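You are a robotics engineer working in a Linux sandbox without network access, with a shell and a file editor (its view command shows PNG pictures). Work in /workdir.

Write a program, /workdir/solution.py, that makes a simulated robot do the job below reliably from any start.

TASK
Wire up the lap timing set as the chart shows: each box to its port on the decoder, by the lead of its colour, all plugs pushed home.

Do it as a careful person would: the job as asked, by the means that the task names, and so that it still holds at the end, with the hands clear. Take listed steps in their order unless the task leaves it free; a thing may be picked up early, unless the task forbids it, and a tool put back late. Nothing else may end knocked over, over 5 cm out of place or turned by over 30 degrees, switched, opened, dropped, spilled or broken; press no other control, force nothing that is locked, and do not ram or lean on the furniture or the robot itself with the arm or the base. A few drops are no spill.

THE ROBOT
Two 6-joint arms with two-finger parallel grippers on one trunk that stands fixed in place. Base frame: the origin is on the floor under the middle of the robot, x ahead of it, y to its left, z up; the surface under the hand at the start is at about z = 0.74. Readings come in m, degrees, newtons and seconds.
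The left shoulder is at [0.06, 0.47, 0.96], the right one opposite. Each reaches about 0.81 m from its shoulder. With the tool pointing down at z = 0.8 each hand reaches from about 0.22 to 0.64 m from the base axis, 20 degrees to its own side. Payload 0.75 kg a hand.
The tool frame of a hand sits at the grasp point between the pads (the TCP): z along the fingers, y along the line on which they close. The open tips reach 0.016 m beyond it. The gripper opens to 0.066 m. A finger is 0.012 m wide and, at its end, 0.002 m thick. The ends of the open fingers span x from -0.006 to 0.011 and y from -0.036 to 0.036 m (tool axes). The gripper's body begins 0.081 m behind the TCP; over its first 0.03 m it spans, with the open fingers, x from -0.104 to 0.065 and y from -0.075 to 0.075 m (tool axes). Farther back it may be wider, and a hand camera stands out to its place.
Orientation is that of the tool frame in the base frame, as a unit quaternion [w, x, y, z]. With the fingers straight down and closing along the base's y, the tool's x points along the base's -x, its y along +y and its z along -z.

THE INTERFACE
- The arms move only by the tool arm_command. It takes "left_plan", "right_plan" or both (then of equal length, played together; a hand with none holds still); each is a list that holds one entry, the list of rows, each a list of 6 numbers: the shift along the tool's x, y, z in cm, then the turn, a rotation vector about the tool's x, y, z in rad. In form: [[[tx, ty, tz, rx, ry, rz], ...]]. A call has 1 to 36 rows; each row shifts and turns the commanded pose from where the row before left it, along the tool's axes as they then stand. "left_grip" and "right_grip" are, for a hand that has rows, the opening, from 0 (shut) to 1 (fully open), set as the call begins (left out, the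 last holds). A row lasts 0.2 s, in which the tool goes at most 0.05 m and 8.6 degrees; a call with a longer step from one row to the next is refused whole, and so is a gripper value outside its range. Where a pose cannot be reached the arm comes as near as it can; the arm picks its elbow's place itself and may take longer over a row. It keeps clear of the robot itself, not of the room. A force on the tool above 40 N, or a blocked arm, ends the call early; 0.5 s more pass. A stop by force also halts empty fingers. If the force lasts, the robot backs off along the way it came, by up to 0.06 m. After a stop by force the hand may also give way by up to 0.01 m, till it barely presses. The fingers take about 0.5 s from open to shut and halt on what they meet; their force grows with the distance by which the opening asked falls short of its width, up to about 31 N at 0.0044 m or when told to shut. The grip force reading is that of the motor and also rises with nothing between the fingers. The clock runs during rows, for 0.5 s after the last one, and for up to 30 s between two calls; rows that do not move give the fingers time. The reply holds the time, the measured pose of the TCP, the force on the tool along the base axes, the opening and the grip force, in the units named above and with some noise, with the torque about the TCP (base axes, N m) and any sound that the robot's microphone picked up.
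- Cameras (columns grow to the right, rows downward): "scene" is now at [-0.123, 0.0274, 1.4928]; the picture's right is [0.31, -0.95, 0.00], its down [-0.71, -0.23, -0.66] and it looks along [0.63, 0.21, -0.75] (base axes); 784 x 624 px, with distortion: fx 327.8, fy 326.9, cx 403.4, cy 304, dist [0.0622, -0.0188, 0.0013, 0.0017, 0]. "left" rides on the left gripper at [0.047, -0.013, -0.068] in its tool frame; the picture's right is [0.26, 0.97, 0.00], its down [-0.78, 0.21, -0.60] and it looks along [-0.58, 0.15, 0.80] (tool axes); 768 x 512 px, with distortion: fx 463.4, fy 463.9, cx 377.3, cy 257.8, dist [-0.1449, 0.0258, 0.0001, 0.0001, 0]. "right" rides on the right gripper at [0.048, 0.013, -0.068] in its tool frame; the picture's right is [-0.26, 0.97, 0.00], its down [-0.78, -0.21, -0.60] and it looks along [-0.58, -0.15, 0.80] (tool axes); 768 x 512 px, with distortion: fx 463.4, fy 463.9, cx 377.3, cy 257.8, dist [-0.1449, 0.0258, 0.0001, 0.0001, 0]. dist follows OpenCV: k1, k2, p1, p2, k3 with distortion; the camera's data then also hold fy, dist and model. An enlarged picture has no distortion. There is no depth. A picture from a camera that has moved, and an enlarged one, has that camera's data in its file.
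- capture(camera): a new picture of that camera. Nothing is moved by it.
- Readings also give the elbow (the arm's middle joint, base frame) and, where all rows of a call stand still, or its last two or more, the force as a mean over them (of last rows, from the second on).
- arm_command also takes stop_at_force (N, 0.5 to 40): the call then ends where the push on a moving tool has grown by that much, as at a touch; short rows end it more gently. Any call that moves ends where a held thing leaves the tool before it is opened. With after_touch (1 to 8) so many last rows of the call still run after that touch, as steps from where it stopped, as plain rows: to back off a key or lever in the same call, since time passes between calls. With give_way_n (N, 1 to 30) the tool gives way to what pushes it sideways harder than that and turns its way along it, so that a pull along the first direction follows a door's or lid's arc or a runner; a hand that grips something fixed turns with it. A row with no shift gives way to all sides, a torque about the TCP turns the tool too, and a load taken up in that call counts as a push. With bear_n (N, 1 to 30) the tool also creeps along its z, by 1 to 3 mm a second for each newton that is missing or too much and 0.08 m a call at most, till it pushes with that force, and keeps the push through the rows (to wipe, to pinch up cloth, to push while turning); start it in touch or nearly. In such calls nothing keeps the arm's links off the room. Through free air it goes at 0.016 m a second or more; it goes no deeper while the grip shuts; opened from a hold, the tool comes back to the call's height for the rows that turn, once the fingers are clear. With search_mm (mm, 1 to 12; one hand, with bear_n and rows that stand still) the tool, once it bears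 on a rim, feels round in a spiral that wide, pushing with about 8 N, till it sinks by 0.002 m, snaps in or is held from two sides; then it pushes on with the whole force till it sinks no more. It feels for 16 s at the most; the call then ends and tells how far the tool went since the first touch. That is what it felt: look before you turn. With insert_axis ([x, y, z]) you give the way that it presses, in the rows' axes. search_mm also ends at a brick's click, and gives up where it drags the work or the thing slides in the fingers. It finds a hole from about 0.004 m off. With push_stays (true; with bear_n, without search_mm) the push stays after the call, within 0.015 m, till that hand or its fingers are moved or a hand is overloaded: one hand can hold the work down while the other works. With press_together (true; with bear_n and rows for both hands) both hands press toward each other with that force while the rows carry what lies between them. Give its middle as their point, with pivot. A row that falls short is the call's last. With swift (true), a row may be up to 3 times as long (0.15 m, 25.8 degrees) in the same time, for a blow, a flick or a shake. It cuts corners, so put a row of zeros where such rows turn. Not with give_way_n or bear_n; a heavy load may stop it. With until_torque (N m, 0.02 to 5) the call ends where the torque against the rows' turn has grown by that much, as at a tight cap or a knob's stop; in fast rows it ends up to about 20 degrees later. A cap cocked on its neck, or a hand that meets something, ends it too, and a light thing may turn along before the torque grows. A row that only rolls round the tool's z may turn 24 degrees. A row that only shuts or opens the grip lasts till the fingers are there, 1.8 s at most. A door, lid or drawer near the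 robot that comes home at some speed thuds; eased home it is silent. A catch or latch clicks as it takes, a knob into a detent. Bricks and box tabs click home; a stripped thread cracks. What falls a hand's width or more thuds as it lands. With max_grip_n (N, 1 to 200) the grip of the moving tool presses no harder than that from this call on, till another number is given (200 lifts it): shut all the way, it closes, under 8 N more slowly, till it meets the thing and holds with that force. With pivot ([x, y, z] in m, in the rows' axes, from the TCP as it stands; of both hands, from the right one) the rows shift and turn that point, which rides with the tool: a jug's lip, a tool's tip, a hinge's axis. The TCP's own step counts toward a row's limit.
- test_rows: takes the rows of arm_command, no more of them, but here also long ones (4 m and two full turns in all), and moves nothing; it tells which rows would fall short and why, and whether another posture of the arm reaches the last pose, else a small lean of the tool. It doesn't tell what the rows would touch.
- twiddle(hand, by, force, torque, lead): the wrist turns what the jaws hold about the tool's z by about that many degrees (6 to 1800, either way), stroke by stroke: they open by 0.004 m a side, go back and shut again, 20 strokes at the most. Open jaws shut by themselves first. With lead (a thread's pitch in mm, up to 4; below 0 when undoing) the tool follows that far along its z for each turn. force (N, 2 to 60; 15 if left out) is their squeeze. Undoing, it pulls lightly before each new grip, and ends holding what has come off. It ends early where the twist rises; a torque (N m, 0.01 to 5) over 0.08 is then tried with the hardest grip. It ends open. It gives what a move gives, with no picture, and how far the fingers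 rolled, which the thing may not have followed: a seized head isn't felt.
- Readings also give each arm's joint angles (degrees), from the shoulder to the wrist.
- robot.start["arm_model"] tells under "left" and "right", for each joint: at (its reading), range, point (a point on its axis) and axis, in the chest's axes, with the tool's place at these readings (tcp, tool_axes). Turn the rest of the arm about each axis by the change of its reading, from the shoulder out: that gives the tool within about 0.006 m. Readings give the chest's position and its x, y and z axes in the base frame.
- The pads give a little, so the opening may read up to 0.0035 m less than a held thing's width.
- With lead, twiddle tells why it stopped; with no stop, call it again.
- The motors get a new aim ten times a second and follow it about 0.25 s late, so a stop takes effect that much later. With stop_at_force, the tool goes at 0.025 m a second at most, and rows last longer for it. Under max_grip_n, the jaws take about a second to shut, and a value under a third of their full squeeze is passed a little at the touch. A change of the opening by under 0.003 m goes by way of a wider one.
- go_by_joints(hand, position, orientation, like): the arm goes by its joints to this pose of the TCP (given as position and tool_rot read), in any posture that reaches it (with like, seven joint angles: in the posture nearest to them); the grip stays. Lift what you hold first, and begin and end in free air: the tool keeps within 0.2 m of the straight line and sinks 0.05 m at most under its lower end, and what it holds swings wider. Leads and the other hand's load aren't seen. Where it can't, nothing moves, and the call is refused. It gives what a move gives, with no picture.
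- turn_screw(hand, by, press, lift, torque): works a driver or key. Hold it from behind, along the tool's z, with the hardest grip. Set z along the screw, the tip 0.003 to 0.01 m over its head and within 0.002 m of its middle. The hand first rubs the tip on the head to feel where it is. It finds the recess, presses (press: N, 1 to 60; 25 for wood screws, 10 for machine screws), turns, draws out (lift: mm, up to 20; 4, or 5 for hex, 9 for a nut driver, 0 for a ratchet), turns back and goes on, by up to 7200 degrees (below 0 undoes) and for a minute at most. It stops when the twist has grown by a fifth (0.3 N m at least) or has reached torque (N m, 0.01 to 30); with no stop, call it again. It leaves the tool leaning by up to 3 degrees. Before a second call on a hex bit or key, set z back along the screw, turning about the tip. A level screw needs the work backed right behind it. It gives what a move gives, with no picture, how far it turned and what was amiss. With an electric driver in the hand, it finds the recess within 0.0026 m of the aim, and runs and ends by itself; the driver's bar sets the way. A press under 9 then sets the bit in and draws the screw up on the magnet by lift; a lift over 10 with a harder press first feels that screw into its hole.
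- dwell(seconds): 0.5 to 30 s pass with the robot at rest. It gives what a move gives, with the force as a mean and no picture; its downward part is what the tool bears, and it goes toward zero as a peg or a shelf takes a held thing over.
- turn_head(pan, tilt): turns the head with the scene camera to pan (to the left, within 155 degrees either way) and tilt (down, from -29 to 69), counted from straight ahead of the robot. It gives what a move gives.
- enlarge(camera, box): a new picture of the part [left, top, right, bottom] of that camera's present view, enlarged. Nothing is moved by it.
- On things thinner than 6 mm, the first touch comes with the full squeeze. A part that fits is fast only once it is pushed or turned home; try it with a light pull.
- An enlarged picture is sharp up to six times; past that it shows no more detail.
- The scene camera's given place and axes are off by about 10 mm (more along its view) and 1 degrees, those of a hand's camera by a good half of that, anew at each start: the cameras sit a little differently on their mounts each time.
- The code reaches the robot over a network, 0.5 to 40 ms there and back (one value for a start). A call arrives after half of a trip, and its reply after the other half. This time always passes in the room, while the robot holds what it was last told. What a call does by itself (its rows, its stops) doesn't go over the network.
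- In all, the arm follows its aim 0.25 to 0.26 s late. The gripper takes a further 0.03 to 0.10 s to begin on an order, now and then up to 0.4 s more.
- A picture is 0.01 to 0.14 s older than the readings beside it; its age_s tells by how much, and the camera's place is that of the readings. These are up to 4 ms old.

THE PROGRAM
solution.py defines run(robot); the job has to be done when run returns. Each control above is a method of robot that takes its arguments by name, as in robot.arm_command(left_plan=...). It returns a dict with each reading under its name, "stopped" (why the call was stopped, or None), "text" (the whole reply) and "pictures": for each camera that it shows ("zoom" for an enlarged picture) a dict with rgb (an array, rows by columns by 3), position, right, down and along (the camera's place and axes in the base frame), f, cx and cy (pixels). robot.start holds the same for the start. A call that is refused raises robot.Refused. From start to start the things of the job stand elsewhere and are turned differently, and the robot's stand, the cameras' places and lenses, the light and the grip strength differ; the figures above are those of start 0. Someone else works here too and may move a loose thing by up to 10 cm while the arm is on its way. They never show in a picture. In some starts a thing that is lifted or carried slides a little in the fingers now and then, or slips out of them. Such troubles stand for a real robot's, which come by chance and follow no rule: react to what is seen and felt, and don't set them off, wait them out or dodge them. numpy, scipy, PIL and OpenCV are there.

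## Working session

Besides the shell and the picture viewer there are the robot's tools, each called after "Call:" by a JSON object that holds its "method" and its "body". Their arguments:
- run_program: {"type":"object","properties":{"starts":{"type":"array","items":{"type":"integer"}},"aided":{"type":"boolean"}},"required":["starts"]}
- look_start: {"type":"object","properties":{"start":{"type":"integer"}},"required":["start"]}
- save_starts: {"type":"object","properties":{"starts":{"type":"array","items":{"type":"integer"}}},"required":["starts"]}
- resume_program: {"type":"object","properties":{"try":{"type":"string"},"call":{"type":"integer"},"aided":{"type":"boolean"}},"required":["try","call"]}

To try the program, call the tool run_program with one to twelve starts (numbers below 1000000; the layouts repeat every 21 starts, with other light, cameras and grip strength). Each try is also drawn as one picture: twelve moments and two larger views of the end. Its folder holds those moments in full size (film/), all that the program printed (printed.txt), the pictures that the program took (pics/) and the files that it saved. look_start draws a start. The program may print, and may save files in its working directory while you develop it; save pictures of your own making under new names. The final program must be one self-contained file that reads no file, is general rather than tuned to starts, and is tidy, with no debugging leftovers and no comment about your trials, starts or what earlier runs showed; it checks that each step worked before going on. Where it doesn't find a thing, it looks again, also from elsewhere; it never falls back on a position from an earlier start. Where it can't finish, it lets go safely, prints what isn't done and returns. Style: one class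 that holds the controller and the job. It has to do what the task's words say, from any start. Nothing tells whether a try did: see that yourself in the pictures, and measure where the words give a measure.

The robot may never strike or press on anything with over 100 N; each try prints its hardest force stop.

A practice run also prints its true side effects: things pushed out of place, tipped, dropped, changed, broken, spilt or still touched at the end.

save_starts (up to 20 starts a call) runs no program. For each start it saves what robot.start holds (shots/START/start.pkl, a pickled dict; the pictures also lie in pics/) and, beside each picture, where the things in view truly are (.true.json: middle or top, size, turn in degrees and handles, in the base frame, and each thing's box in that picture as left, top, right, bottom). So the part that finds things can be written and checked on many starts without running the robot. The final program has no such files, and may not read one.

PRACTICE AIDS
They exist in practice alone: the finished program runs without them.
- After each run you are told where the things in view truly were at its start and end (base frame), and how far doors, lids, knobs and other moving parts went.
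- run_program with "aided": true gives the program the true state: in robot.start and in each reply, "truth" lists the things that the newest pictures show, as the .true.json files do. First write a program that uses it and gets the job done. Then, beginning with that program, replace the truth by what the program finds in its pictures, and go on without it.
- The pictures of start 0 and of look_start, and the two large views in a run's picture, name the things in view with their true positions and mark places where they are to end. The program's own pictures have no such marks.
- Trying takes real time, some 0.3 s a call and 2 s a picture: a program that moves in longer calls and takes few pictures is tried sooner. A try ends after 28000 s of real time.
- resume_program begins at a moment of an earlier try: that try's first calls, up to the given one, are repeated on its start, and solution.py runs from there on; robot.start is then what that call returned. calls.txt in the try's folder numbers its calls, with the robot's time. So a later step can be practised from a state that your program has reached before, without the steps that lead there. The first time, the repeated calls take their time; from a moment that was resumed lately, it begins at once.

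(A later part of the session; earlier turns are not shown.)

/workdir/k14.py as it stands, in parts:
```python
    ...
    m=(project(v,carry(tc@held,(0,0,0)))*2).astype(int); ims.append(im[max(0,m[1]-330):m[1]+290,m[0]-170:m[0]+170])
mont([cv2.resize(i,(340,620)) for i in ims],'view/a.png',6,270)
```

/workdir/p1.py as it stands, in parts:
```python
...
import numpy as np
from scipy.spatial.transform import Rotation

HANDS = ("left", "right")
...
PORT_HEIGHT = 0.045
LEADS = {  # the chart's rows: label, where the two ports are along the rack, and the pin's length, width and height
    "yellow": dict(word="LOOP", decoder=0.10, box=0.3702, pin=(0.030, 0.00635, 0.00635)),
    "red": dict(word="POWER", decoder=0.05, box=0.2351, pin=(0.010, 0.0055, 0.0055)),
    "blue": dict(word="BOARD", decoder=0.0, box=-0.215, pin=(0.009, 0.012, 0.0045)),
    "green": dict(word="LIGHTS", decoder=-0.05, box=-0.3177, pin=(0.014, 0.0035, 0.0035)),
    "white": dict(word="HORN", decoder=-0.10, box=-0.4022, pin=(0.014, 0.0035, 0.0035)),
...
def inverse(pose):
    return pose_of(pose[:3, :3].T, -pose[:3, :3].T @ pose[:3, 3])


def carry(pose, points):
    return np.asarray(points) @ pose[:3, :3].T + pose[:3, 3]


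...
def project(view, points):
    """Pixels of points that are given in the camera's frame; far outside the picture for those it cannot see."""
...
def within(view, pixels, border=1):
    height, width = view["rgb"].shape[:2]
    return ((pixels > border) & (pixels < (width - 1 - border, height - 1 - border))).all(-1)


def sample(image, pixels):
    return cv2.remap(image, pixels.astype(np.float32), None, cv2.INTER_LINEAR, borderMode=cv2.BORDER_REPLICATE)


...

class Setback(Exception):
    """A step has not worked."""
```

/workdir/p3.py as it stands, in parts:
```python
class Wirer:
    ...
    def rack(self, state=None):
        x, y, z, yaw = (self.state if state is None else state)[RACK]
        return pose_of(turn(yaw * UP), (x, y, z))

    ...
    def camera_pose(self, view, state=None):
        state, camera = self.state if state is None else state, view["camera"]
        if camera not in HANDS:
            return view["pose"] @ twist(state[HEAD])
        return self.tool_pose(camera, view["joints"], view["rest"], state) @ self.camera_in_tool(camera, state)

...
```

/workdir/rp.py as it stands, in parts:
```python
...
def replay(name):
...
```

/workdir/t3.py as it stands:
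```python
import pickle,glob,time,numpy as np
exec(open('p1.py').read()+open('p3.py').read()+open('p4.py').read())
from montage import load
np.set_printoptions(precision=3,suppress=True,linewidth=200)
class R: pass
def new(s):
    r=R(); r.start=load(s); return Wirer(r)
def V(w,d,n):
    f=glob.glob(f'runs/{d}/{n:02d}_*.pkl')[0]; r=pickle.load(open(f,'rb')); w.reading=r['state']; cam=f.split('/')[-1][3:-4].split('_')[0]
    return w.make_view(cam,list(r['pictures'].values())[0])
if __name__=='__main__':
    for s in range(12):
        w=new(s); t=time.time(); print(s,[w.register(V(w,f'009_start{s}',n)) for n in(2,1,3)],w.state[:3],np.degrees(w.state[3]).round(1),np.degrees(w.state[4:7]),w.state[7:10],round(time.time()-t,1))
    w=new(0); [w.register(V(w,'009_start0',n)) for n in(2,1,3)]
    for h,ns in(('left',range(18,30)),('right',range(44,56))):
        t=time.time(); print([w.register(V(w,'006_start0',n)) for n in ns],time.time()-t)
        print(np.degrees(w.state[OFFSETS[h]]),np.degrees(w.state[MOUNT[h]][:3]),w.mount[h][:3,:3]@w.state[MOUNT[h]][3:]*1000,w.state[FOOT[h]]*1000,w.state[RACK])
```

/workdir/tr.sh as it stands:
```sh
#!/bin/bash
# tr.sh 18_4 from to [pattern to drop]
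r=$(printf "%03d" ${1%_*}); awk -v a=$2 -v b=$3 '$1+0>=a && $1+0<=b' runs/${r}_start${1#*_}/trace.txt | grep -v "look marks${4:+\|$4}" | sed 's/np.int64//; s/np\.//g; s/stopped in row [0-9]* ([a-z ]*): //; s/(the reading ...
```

```bash
cd /workdir && ./tr.sh 20_10 150 204 'drive' | cut -c1-120; echo; ./tr.sh 20_12 128 175 'drive' | cut -c1-120
```

```text
151 held True [0. 0.9] [ 0.5 0.2 -0.8] tilt 39 pitch -0 gap 0.0125 TRUTH err [-4.3 1.6 1.2] yaw 1 tilt 94
155 press [ 0. -1.2 0.3] (3, 0, 0) -> [ 0.8 -2.4 0.8] F [-12.8, -10.8, 5.3]
156 press [ 1.8 -1.2 0.3] (6, 1.8, 0) -> [ 1. -2.2 0.8] F [-16.2, -12.3, 5.0]
156 FEEL h 0.3 roll 0 1.0
157 press [ 2. -2.2 0.8] (9, 0, 0) -> [ 1.1 -2. 0.9] F [-15.2, -6.5, 4.5]
158 press [ 2.1 -2. 0.9] ((12), 0, 0) -> [ 1. -1.8 1. ] F [-19.5, -7.8, 4.8]
159 press [ 2. -1.8 1. ] ((15), 0, 0) -> [ 1.2 -2. 0.6] F [-24.8, -13.6, 5.1]
160 press [ 1.2 -2. 0.6] (0, 0, 0) -> [ 0.8 -0.9 1.5] F [-0.5, 1.3, 0.0]
160 PUSH False [ 0.8 -0.9 1.5]
162 held True [-0. -0.5] [-0.6 -0.2 0. ] tilt 39 pitch -0 gap 0.0125 TRUTH err [-4.9 2.4 1.8] yaw -1 tilt 94
166 press [ 0. -1.2 0.3] (3, 0, 0) -> [ 0.7 -1.2 0.4] F [-12.9, -10.4, 5.3]
167 press [1.7 0. 0.3] (6, 1.8, 0) -> [ 1.8 0.7 -0.3] F [-13.1, -13.7, 3.9]
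167 FEEL h 0.3 roll 0 0.7
168 press [ 2.8 0.7 -0.3] (9, 0, 0) -> [4.6 0.6 0.5] F [-14.0, -9.8, 5.1]
169 press [5.6 0.6 0.5] ((9), 0, 0) -> [7.9 0.5 1.2] F [-15.0, -11.3, 3.4]
170 press [8.9 0.5 1.2] ((9), 0, 0) -> [8.7 0.5 1. ] F [-18.5, -11.7, 4.8]
171 press [9.7 0.5 1. ] ((9), 0, 0) -> [9.3 0.6 0.9] F [-18.8, -13.3, 7.1]
172 press [10.3 0.6 0.9] ((9), 0, 0) -> [10.2 0.4 0.3] F [-20.2, -15.0, 6.8]
173 press [11.2 0.4 0.3] ((9), 0, 0) -> [10.5 0.7 -0.5] F [-21.7, -15.6, 7.3]
174 press [11.5 0.7 -0.5] ((12), 0, 0) -> [10.7 0.7 -1.1] F [-26.3, -13.4, 8.4]
175 press [11.7 0.7 -1.1] ((15), 0, 0) -> [11.8 0.7 -1.9] F [-31.8, -19.2, 8.8]
176 press [12.8 0.7 -1.9] ((15), 0, 0) -> [12.5 0.8 -2.2] F [-33.0, -20.1, 9.2]
177 press [13.5 0.8 -2.2] ((15), 0, 0) -> [13.8 0.8 -2.5] F [-32.5, -18.8, 11.6]
178 press [14.8 0.8 -2.5] ((15), 0, 0) -> [14.1 0.7 -2.5] F [-30.3, -17.3, 10.8]
179 press [14.1 0.7 -2.5] (0, 0, 0) -> [14.1 0.9 -2.5] F [-6.2, -5.0, 3.0]
179 PUSH False [14.1 0.9 -2.5]
180 press [12.1 0.9 -2.5] (-6, 0, 0) -> [13.6 1. -1.8] F [17.3, 11.0, -7.8]
181 press [11.6 1. -1.8] (-6, 0, 0) -> [13.2 1. -1.4] F [21.0, 12.5, -9.3]
182 press [11.2 1. -1.4] (-6, 0, 0) -> [10.9 0.9 -1.5] F [16.3, 11.4, -6.7]
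183 press [ 8.9 0.9 -1.5] (-6, 0, 0) -> [ 7.3 0.8 -1.6] F [12.7, 7.8, -6.8]
184 press [ 5.3 0.8 -1.6] (-6, 0, 0) -> [ 0.5 4. -4. ] F [10.4, 10.9, -6.6]
186 held True [-0. 0.2] [-3.4 0.1 0. ] tilt 39 pitch -0 gap 0.0125 TRUTH err [-5. 2.1 0.6] yaw 0 tilt 93
190 press [ 0. -1.2 -2. ] (3, 0, 0) -> [ 1. -0.7 -1.1] F [-12.6, -10.3, 4.7]
191 press [ 2. 0.5 -2. ] (6, 1.8, 0) -> [ 3.6 0.9 -1.5] F [-12.2, -13.2, 3.1]
191 FEEL h -2.0 roll 0 1.0
192 press [ 4.6 0.9 -1.5] (9, 0, 0) -> [ 5.4 0.7 -1.6] F [-16.9, -9.7, 2.6]
193 press [ 6.4 0.7 -1.6] ((9), 0, 0) -> [ 6.8 0.9 -1.4] F [-14.9, -8.9, 3.1]
194 press [ 7.8 0.9 -1.4] ((9), 0, 0) -> [ 7.8 0.7 -1.6] F [-16.6, -11.0, 3.5]
195 press [ 8.8 0.7 -1.6] ((9), 0, 0) -> [ 8.3 0.7 -1.5] F [-18.3, -11.3, 4.4]
196 press [ 9.3 0.7 -1.5] ((9), 0, 0) -> [ 8.6 0.6 -1.6] F [-19.5, -12.0, 5.2]
197 press [ 9.6 0.6 -1.6] ((12), 0, 0) -> [ 9.6 0.8 -1.7] F [-23.4, -13.7, 4.2]
198 press [10.6 0.8 -1.7] ((12), 0, 0) -> [10.3 0.7 -1.4] F [-25.3, -15.6, 5.9]
199 press [11.3 0.7 -1.4] ((12), 0, 0) -> [10.7 0.7 -1.4] F [-21.2, -11.0, 5.2]
200 heard snap
200 press [11.7 0.7 -1.4] ((15), 0, 0) -> [13.8 0.5 -1.3] F [-25.1, -13.3, 5.5]
201 press [14.3 0.5 -1.3] (12, 0, 0) -> [14.2 0.6 -1.2] F [-22.2, -11.2, 3.7]
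202 press [14.2 0.6 -1.2] (0, 0, 0) -> [14.1 0.9 -1.1] F [-3.2, -0.1, 0.9]
202 PUSH True [14.1 0.9 -1.1]
203 grip 0.027 0.0274

129 grip 0.0 0.0125
131 held True [-0. 0.6] [0.5 0. 0. ] tilt 40 pitch -10 gap 0.0125 TRUTH err [ 5.6 0.6 -0.1] yaw 121 tilt 82
133 held True [6.1 3.9] [ 1.5 1. -1.8] tilt 46 pitch -4 gap 0.0125 TRUTH err [ 4.8 1.3 -2.3] yaw -1 tilt 92
137 press [ 0. -1.2 0.3] (3, 0, 0) -> [ 1.6 -1.6 0.8] F [-10.9, -12.8, 6.4]
138 press [ 2.6 -0.4 0.3] (6, 1.8, 0) -> [ 2.3 0.2 -0.3] F [-18.9, -13.0, 7.3]
139 press [3.3 1.4 0.3] (6, 1.8, 0) -> [ 2.5 0.8 -1.1] F [-17.0, -17.5, 7.9]
140 press [3.5 2.6 0.3] (6, 1.8, 0) -> [ 2.6 1.1 -1.5] F [-17.0, -16.7, 7.8]
140 FEEL h 0.3 roll 20 1.6
141 press [ 3.6 1.1 -1.5] (9, 0, 0) -> [ 2.7 1.1 -2.9] F [-12.3, -2.0, 5.5]
142 press [ 3.7 1.1 -2.9] ((12), 0, 0) -> [ 3.3 1.6 -3.8] F [-20.5, -10.3, 6.7]
143 press [ 4.3 1.6 -3.8] ((12), 0, 0) -> [ 4.4 2.6 -6.3] F [-21.5, -14.1, 6.9]
144 press [ 4.4 2.6 -6.3] (0, 0, 0) -> [ 4. 4.1 -5.7] F [-0.1, 3.4, 0.4]
144 PUSH False [ 4. 4.1 -5.7]
146 held True [-5.2 -0.5] [ 3.4 2.4 -8.2] tilt 41 pitch 5 gap 0.0123 TRUTH err [ 9.3 6.4 -9.5] yaw -14 tilt 108
150 press [ 0. -1.2 0.3] (3, 0, 0) -> [ 2.7 -2.5 0.9] F [-8.2, -10.9, 6.4]
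151 press [ 3.7 -1.3 0.3] (6, 1.8, 0) -> [ 5.8 -0.9 2.2] F [-13.0, -13.1, 5.6]
151 FEEL h 0.3 roll 20 2.7
152 press [ 6.8 -0.9 2.2] (9, 0, 0) -> [ 6.4 -0.2 1.2] F [-18.2, -10.4, 6.1]
153 press [ 7.4 -0.2 1.2] ((9), 0, 0) -> [ 7.1 0.5 -0.5] F [-20.8, -15.2, 6.1]
154 press [ 8.1 0.5 -0.5] ((9), 0, 0) -> [ 7.7 1.4 -2.1] F [-18.6, -14.4, 5.6]
155 press [ 8.7 1.4 -2.1] ((9), 0, 0) -> [ 8.3 1.7 -3.1] F [-17.4, -13.1, 5.3]
156 press [ 9.3 1.7 -3.1] ((9), 0, 0) -> [ 8.7 2.3 -3.9] F [-18.5, -13.8, 6.6]
157 press [ 9.7 2.3 -3.9] ((12), 0, 0) -> [ 9.9 2.8 -5.1] F [-17.9, -10.2, 6.3]
158 press [10.9 2.8 -5.1] ((12), 0, 0) -> [10.5 2.9 -6.1] F [-19.6, -14.3, 6.3]
159 press [11.5 2.9 -6.1] ((12), 0, 0) -> [11. 3. -7.2] F [-20.2, -11.9, 7.4]
160 press [12. 3. -7.2] ((12), 0, 0) -> [11.6 3.2 -8. ] F [-21.2, -13.0, 6.0]
161 press [12.6 3.2 -8. ] ((12), 0, 0) -> [12.5 3.5 -8.6] F [-20.2, -12.1, 5.6]
162 press [13.5 3.5 -8.6] ((12), 0, 0) -> [13.1 3.9 -9.2] F [-20.9, -13.2, 5.6]
163 press [14.1 3.9 -9.2] ((12), 0, 0) -> [13.5 4.1 -9.5] F [-18.5, -9.2, 6.3]
164 press [14.5 4.1 -9.5] ((15), 0, 0) -> [ 14.7 4.5 -10.5] F [-19.8, -10.9, 4.6]
165 press [ 15.7 4.5 -10.5] ((15), 0, 0) -> [ 15.9 4.7 -11.4] F [-20.5, -12.2, 6.7]
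166 press [ 16.9 4.7 -11.4] ((15), 0, 0) -> [ 17.1 5. -12.1] F [-21.6, -11.5, 4.5]
167 press [ 18.1 5. -12.1] ((15), 0, 0) -> [ 18. 5.1 -13. ] F [-19.5, -9.0, 5.7]
168 press [ 19. 5.1 -13. ] ((15), 0, 0) -> [ 19.1 5.2 -13.5] F [-22.2, -12.9, 5.0]
169 press [ 20.1 5.2 -13.5] ((15), 0, 0) -> [ 19.9 5.3 -14. ] F [-21.6, -11.7, 5.6]
170 press [ 20.9 5.3 -14. ] ((15), 0, 0) -> [ 20.2 5.3 -14.1] F [-20.2, -11.1, 7.5]
171 press [ 20.2 5.3 -14.1] (0, 0, 0) -> [ 19.4 5.6 -15.4] F [3.3, 3.5, -1.5]
171 PUSH False [ 19.4 5.6 -15.4]
172 press [ 17.4 5.6 -15.4] (-6, 0, 0) -> [ 10.9 10.4 -17. ] F [11.1, 14.1, -9.2]
173 press [ 8.9 10.4 -17. ] (-6, 0, 0) -> [ 1.1 14. -20.4] F [2.5, -0.1, -3.1]
175 held False [0. 0.] [0. 0. 0.] tilt 41 pitch -0 gap 0.0123 TRUTH err [ 11. 6.7 -11.5] yaw -17 tilt 143
175 PRINT white lead, decoder end: the plug does not sit well in the fingers
175 SPOT [453.9 -93.3] 0
```

```bash
cd /workdir && grep -B7 -A7 TROUBLE runs/020_start8/trace.txt | grep -v "look marks" | sed 's/np.int64//; s/  */ /g' | cut -c1-170; echo;  grep -m1 -B7 -A7 TROUBLE runs/020_start4/trace.txt | grep -v "look marks" | sed 's/np.int64//; s/  */ /g'| cut -c1-170; echo; ./tr.sh 20_10 573 626 'drive\|spot' | cut -c1-130
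```

```text
371 FEEL h 0.3 roll 0 0.9
372 press [ 2.4 2.1 -0.9] (9, 0, 0) -> [ 4.6 0.9 -2.1] F [-11.5, -5.6, 2.8]
373 press [ 5.6 0.9 -2.1] ((9), 0, 0) -> [ 7.2 0.7 -1.9] F [-13.7, -3.9, 0.2]
374 press [ 8.2 0.7 -1.9] ((9), 0, 0) -> [ 9.9 0.9 -2.1] F [-17.0, -4.8, 4.0]
375 press [10.9 0.9 -2.1] ((9), 0, 0) -> [12.5 0.7 -2.1] F [-25.5, -8.3, 7.1]
376 heard snap
376 press [13.5 0.7 -2.1] ((9), 0, 0) -> [14.5 0.7 -2.3] F [-29.6, -9.2, 10.5]
377 TROUBLE stopped in row 3 (right hand): the force on the tool passed its limit at 40 N (the readings are from after the stop); the commanded pose is now the measured o
377 press [15. 0.7 -2.3] (12, 0, 0) -> [14.7 0.4 -2.4] F [-5.7, -1.1, 7.0]
378 press [14.7 0.4 -2.4] (0, 0, 0) -> [14.4 0.4 -2.3] F [-5.1, -0.9, 7.1]
378 PUSH True [14.4 0.4 -2.3]
379 grip 0.027 0.0273
380 drive r [ 437 -328 820] err [4.4 2.7 6.6] rot 1.2 q [ 30 15 133 83 -19 128] dq [-0.3 -0.3 -0.1] F [9.1, 4.7, -9.0] 
381 drive r [ 340 -470 1000] err [0.8 0.1 6.3] rot 1.6 q [ 15 -36 142 147 -43 53] dq [ 0.1 0.7 -0.4] F [3.0, 1.9, -9.3] 
385 SURVEY [16, 5, 5] g(408,-254,-24|1.4)

146 press [ 1.8 -0.4 0.3] (6, 1.8, 0) -> [ 1.9 2. -0.7] F [-12.1, -11.4, 5.6]
147 press [2.9 3.2 0.3] (6, 1.8, 0) -> [ 4.7 2.7 -1.6] F [-15.2, -16.1, 5.1]
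147 FEEL h 0.3 roll 20 1.9
148 press [ 5.7 2.7 -1.6] (9, 0, 0) -> [ 7.8 2.7 -1.8] F [-15.1, -9.9, 5.1]
149 press [ 8.8 2.7 -1.8] ((9), 0, 0) -> [ 9.2 2.6 -1.9] F [-21.0, -16.1, 9.4]
150 press [10.2 2.6 -1.9] ((9), 0, 0) -> [ 9.4 2.7 -1.7] F [-24.3, -18.1, 9.3]
151 press [10.4 2.7 -1.7] ((12), 0, 0) -> [10.3 2.9 -1.8] F [-28.1, -19.8, 10.6]
152 TROUBLE stopped in row 3 (right hand): the force on the tool passed its limit at 40 N (the readings are from after the stop); the commanded pose is now the measured o
152 press [11.3 2.9 -1.8] ((12), 0, 0) -> [10.8 2.7 -1.7] F [-1.7, -1.7, 1.5]
153 press [11.8 2.7 -1.7] ((15), 0, 0) -> [11.1 2.9 -1.9] F [-14.9, -3.6, -0.3]
154 heard snap
154 press [12.1 2.9 -1.9] ((18), 0, 0) -> [14.2 2.6 -1.5] F [-28.8, -19.3, 2.7]
155 press [14.7 2.6 -1.5] (12, 0, 0) -> [14.5 2.5 -1.5] F [-23.1, -14.6, -2.1]
156 press [14.5 2.5 -1.5] (0, 0, 0) -> [14.4 2.3 -1. ] F [-2.6, -0.8, -4.4]
156 PUSH True [14.4 2.3 -1. ]

573 SURVEY [5, 8, 15, 0, 7, 3, 10, 18, 15, 0, 7, 7] 
573 INSPECT
575 SHORTFALL ('yellow', 'box') left 0.0
577 SHORTFALL ('red', 'box') left 0.0
579 SHORTFALL ('yellow', 'decoder') left 1.0
584 grip 0.0 0.0125
585 press [30. 0.1 -0. ] (9, 0, 0) -> [29.3 0.3 -0. ] F [-15.2, 9.7, 1.1]
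586 press [30.3 0.3 -0. ] ((12), 0, 0) -> [29.4 0.1 -0.1] F [-14.9, 6.3, 4.4]
587 press [30.4 0.1 -0.1] ((15), 0, 0) -> [29.6 0.1 -0.2] F [-23.2, 14.9, 4.7]
588 press [29.6 0.1 -0.2] (0, 0, 0) -> [29.5 -0.2 -0.1] F [5.0, -6.6, 0.5]
588 PUSH False [29.5 -0.2 -0.1]
589 grip 0.027 0.0274
592 SHORTFALL ('yellow', 'decoder') left 0.5
594 SHORTFALL ('red', 'decoder') left 0.3
598 SHORTFALL ('white', 'box') right 0.7
600 SHORTFALL ('green', 'box') right 0.3
602 SHORTFALL ('blue', 'box') right -0.2
604 SHORTFALL ('white', 'decoder') right 0.7
606 SHORTFALL ('green', 'decoder') right 0.0
608 SHORTFALL ('blue', 'decoder') right None
609 heard pop
613 SURVEY [17, 5, 10] b(506,-211,-12|1.1)
613 ORDER b 
613 JOB ('blue', 'decoder') right [ 506. -211.1] -12
617 PRINT blue lead, decoder end: the plug lies out of the right hand's reach
618 grip 0.027 0.027
624 SURVEY [17, 5, 10] b(506,-211,-12|1.0)
624 ORDER b 
624 JOB ('blue', 'decoder') right [ 506. -211.] -12
```

```bash
cd /workdir && ./tr.sh 18_5 326 346 | cut -c1-170; ./tr.sh 18_2 44 62 | cut -c1-150 | grep -v drive; ls runs/018_start5/v3[2-4]*.jpg | sed 's/.*v//; s/.jpg//' | tr '\n' ' '
```

```text
328 SURVEY [20, 8, 7] r(450,264,12|1.4) r(455,200,4|1.4) b(436,-204,-16|1.3)
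328 JOB ('blue', 'decoder') right [ 436.1 -204.5] -16
329 drive r [ 425 -187 846] err [ -8.3 -0.9 -16.6] rot 2.2 q [ 54 27 111 117 -45 114] F [-1.0, -0.9, 5.7] 
330 spot [ 433.3 -202.9 743.4] yaw -14 pitch 3 TRUTH err [ 0.9 0.2 -2.6] yaw -14 tilt 90
331 drive r [ 421 -185 795] err [-1.3 -0.6 -6.7] rot 1.0 q [ 54 33 112 108 -40 123] F [0.9, 3.7, 4.6] 
332 spot [ 433.2 -203.1 744.5] yaw -14 pitch 2 TRUTH err [ 0.7 -0. -1.5] yaw -14 tilt 90
333 drive r [ 424 -185 774] err [ 0.1 1.2 -2.1] rot 0.3 q [ 53 35 111 105 -39 127] F [-5.6, -5.7, 4.8] 
334 drive r [ 423 -184 759] err [ 0.6 -0.4 1. ] rot 0.2 q [ 53 37 111 102 -38 130] F [1.3, 2.1, 5.5] 
335 grip 0.0 0.015
336 drive r [ 426 -187 851] err [-2.9 -1.7 -7.7] rot 0.8 q [ 53 25 112 116 -43 112] F [0.3, -0.4, -9.7] 
337 held  (True_, False) [ 0. -0. 0.3] [ 1.2 0.2 -0. ] gap 0.015 TRUTH err [ 0.7 0.6 -0.7] yaw -14 tilt 90
338 TROUBLE the held thing left the tool; the commanded pose is now the measured one
338 heard thud
338 drive r [467 -37 813] err [-27.2 -46.4 59.9] rot 4.4 q [ 58 33 90 126 -49 93] F [8.9, 15.4, -5.6] the held thing left the tool; the commanded pose
338 PRINT blue lead, decoder end: the right arm: the held thing left the tool; the commanded pose is now the measured one
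339 grip 0.027 0.027
340 drive r [422 -83 907] err [ 2.5 -0.6 23.2] rot 2.8 q [ 60 25 91 128 -52 92] F [9.3, 13.5, -4.5] 
341 drive r [ 340 -470 1000] err [ 1.7 -2.7 12.9] rot 3.3 q [ 13 -37 141 151 -42 50] F [9.6, 4.7, 4.8] 
345 SURVEY [21, 8, 7] r(450,264,12|1.4) r(455,200,4|1.4) b(496,-133,88|0.9)
345 JOB ('red', 'decoder') left [455. 200.9] 4
346 drive l [446 196 841] err [-4.4 0.2 -5.7] rot 1.1 q [ 48 24 114 115 -33 105] F [-2.8, 2.6, 5.0] 
44 SURVEY [33, 11, 16] r(474,416,-20|1.5) r(446,359,-24|1.4) y(374,226,12|1.4) y(387,164,12|1.4) w(457,77,12|1.4) w(472,15,16|1.4) b(438,-113,28|1.3) 
44 JOB ('yellow', 'decoder') left [387. 164.8] 12
46 spot [384.9 164.4 746.1] yaw 13 pitch -0 TRUTH err [ 3.7 -0.4 -1. ] yaw 13 tilt 90
48 spot [384.8 163.8 746.6] yaw 13 pitch -1 TRUTH err [ 3.6 -0.9 -0.6] yaw 13 tilt 90
51 grip 0.0 0.0125
53 held  (True_, False) [ 0. -0. 0.4] [0.2 0. 0. ] gap 0.0125 TRUTH err [ 3.7 -0.5 -1.7] yaw 14 tilt 90
54 TROUBLE the held thing left the tool; the commanded pose is now the measured one
54 heard thud
54 PRINT yellow lead, decoder end: the left arm: the held thing left the tool; the commanded pose is now the measured one
55 grip 0.027 0.027
61 SURVEY [34, 11, 15] r(474,416,-24|1.5) r(446,359,-24|1.5) y(374,227,16|1.4) y(426,181,12|1.4) w(456,77,12|1.4) w(471,14,16|1.4) b(438,-113,28|1.3) 
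61 JOB ('blue', 'box') right [ 473.8 -166.6] 28
326 327 328 330 332 337 343 344 345 347 349 
```

```bash
cd /workdir && cat rp.py; cat k18.py | head -30; grep -h "SURVEY\|JOB" runs/020_start{4,5,8,11,12}/trace.txt | awk '/SURVEY/{n=gsub(/\|/,"|"); printf "%d ", n} /JOB/{ if ($0 ~ /None/) printf "s "; else printf "p "}' ; echo; grep -n "SCOUT\|SURVEY" runs/020_start10/trace.txt | tail -22 | cut -c1-120
```

```text
# replay helper: w,V=replay('10_0'); v=V(n) sets state as it was before view n
from t3 import *
np.set_printoptions(precision=2,suppress=True,linewidth=200)
def replay(name):
    r_,s_=name.split('_'); d=f'runs/{int(r_):03d}_start{s_}'; D=pickle.load(open(d+'/log.pkl','rb')); r=R(); r.start=D['start']; w=Wirer(r); w.D=D
    w.views={v['n']:v for v in D['views']}
    def V(n,reg=False):
        m=w.views[n]; w.reading=m['reading']; w.state=m['state'].copy(); w.cov=m['cov'].copy(); w.held=m['held']; w.open_ports=list(m['open']); w.truth=m['truth']; w.mount=dict(m.get('mount',w.mount))
        v=w.make_view(m['camera'],dict(m['meta'],rgb=np.ascontiguousarray(cv2.imread(f'{d}/v{n:03d}.jpg')[...,::-1])))
        if reg: v['marks']=w.register(v)
        return v
    return w,V
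# planner dry run on first surveys: shifts teleport the plug, jobs remove it
from rp import *
import sys
for name,n in (('18_2',44),('18_3',46),('18_4',44),('18_5',44),('18_6',44),('18_7',46),('18_8',42),('18_9',42)):
    w,V=replay(name); w.overview=[]
    for k,m in ((n-2,0),(n-1,.36),(n,-.36)):
        v=V(k); v['middle']=(.38,w.state[1]+m); w.overview.append(v)
    P=w.loose_plugs(w.overview); out=[]; t0=time.time(); rel=lambda T:'(%d,%d,%d)'%(*(carry(inverse(w.rack()),T[:3,3])[:2]*(-1000,1000)),np.degrees(yaw_of(T)))
    for step in range(22):
        j=w.choose_job(P)
        if not j: break
        plug,port,hand=j
        if hand:
            out.append(port[0][0]+port[1][0]+hand[0].upper()+'%d'%np.degrees(w.takers(port)[hand][1])); w.open_ports.remove(port); P=[p for p in P if p is not plug]
        else:
            w.setbacks[port]+=1; h,st=w.choose_mover(plug,port); g=grasp_of(port[0],st[0],skew=st[1]); q=w.joints_for(h,w.hold(plug,st[0],w.choose_skew(h,plug,st)[1]),st[2])
            spot=w.choose_spot(plug['pose'],port,[(h,q,g)])[0]; out.append(port[0][0]+port[1][0]+'S'+h[0]+rel(plug['pose'])+'>'+rel(spot)); plug['pose']=spot
    print(name,'%.0fs'%(time.time()-t0),*out)
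10 s 10 s 10 s 10 p 9 p 8 p 7 p 6 s 6 s 6 p 6 p 5 p 4 p 3 p 2 p 1 p 10 s 10 s 10 s 10 s 10 p 9 p 8 p 7 p 6 p 5 p 4 p 3 p 2 p 1 p 10 s 10 p 9 p 8 s 8 p 7 p 6 p 5 p 5 p 4 p 3 p 2 p 1 p 10 s 10 s 10 s 10 p 9 p 8 p 7 p 6 s 6 p 5 p 4 p 3 p 2 p 1 p 10 s 10 p 9 s 9 p 9 p 8 p 7 p 6 p 5 p 4 p 3 p 2 p 1 p 
626:545 SURVEY [17, 5, 7] 
627:545 SCOUT
654:573 SURVEY [5, 8, 15, 0, 7, 3, 10, 18, 15, 0, 7, 7] 
704:613 SURVEY [17, 5, 10] b(506,-211,-12|1.1)
717:624 SURVEY [17, 5, 10] b(506,-211,-12|1.0)
730:635 SURVEY [17, 5, 10] b(504,-210,-12|1.0)
743:646 SURVEY [17, 5, 10] b(506,-211,-12|1.0)
756:657 SURVEY [17, 5, 10] b(506,-210,-12|1.0)
769:668 SURVEY [17, 5, 10] b(504,-210,-12|1.1)
782:679 SURVEY [17, 5, 10] b(505,-211,-12|1.0)
783:679 SCOUT
810:707 SURVEY [5, 8, 13, 0, 7, 3, 13, 21, 14, 0, 4, 8] b(506,-209,-28|1.3)
888:773 SURVEY [17, 5, 10] b(507,-206,-15|1.1)
911:792 SURVEY [20, 5, 10] b(470,-239,-19|1.3)
937:815 SURVEY [19, 5, 10] b(456,-284,-40|1.4)
974:846 SURVEY [16, 5, 7] b(508,-160,59|0.7)
975:846 SCOUT
1002:874 SURVEY [5, 10, 14, 0, 6, 3, 9, 15, 15, 3, 5, 8] b(502,-82,43|0.7)
1036:901 SURVEY [17, 5, 7] b(508,-162,64|0.7)
1037:901 SCOUT
1064:929 SURVEY [5, 8, 14, 0, 7, 3, 9, 15, 15, 0, 8, 8] b(484,-230,164|0.9)
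1099:953 BRIEF 46:bdS 65:bbS 85:wbR 116:bdS+along 140:wdR+miss+miss 209:gbR 240:gdR 273:bbR 301:bdR!+stop+held_thing_lef
```

```bash
cd /workdir && mkdir -p old/r20 && cp p1.py p3.py p4.py dev.py old/r20/ && python3 - <<'E'
import re
p1=open('p1.py').read(); p3=open('p3.py').read(); p4=open('p4.py').read()
p1=p1.replace("from scipy.spatial.transform import Rotation\n","from scipy.sparse.csgraph import minimum_spanning_tree, shortest_path\nfrom scipy.spatial.distance import cdist\nfrom scipy.spatial.transform import Rotation\n")
p1=p1.replace('''class Setback(Exception):''','''def run_along(points, start):
    """How far each of a cable's points is, along the cable, from the one nearest to start; infinite beyond a wide gap."""
    steps = cdist(points, points)
    return shortest_path(minimum_spanning_tree(steps * (steps < 0.045)), directed=False, indices=cdist([start], points).argmin())


class Setback(Exception):''')
p3+='''
    def cable_points(self, views, colours):
        """Points in front of the rack at which the views agree that a cable of these colours runs."""
        axes = np.arange(-0.28, -0.008, 0.003), np.arange(-0.6, 0.6, 0.003), np.arange(0.002, 0.11, 0.003) - PORT_HEIGHT
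        grid = carry(self.rack(), np.stack(np.meshgrid(*axes), -1).reshape(len(axes[1]), -1, 3))
        votes, voters = np.zeros((2, *grid.shape[:2]))
        for view in views:
            pixels = project(view, carry(inverse(self.camera_pose(view)), grid))
            paint = np.max([view["paint"][colour] for colour in colours], axis=0)
            broad = cv2.dilate(cv2.erode(paint, np.ones((19, 19))), np.ones((25, 25)))
            weight = within(view, pixels) * sample((1 - broad) * (1 - 0.7 * view["paint"]["black"]), pixels)
            votes, voters = votes + weight * sample(cv2.dilate(paint, np.ones((3, 3))), pixels), voters + weight
        points = grid[(votes > 2.2) & (votes > 0.75 * voters)]
        cells, members = np.unique(np.round(points / 0.008), axis=0, return_inverse=True)
        return np.array([points[members == cell].mean(0) for cell in range(len(cells))]).reshape(-1, 3)
'''
open('p1.py','w').write(p1); open('p3.py','w').write(p3)
E
cat > k19.py <<'E'
# cable carving test: python3 k19.py 20_10 n_survey
from rp import *
import sys
import matplotlib; matplotlib.use('Agg')
E
python3 -c "import matplotlib" 2>&1; cat > k19.py <<'E'
# cable carving test: python3 k19.py 20_10 n_survey ...
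from rp import *
import sys
w,V=replay(sys.argv[1]); ims=[]
COL=dict(yellow=(0,220,255),red=(0,0,255),blue=(255,120,0),green=(0,200,0),white=(255,255,255))
for n in map(int,sys.argv[2:]):
    ks=[k for k in sorted(w.views) if n-2<=k<=n+28][:15]; views=[V(k,True) for k in ks]
    im=np.zeros((420,1200,3),np.uint8)
    for c in LEADS:
        t0=time.time(); P=w.cable_points(views,[c]); print(n,c,len(P),'%.1fs'%(time.time()-t0))
        for p in carry(inverse(w.rack()),P):
            cv2.circle(im,(int(600-p[1]*1000),int(-p[0]*1000)),2,COL[c],-1); cv2.circle(im,(int(600-p[1]*1000),int(370-p[2]*1000)),1,COL[c],-1)
    ims.append(im)
cv2.imwrite('view/a.png',np.vstack(ims))
E
python3 k19.py 20_10 508 679 846
```

```text
Traceback (most recent call last):
  File "<string>", line 1, in <module>
    import matplotlib
ModuleNotFoundError: No module named 'matplotlib'
508 yellow 157 2.6s
508 red 150 2.4s
508 blue 138 2.4s
508 green 145 2.4s
508 white 157 2.4s
679 yellow 164 2.5s
679 red 150 2.3s
679 blue 180 2.3s
679 green 125 2.3s
679 white 162 2.2s
846 yellow 173 2.4s
846 red 154 2.3s
846 blue 159 2.3s
846 green 156 2.3s
846 white 180 2.3s
```

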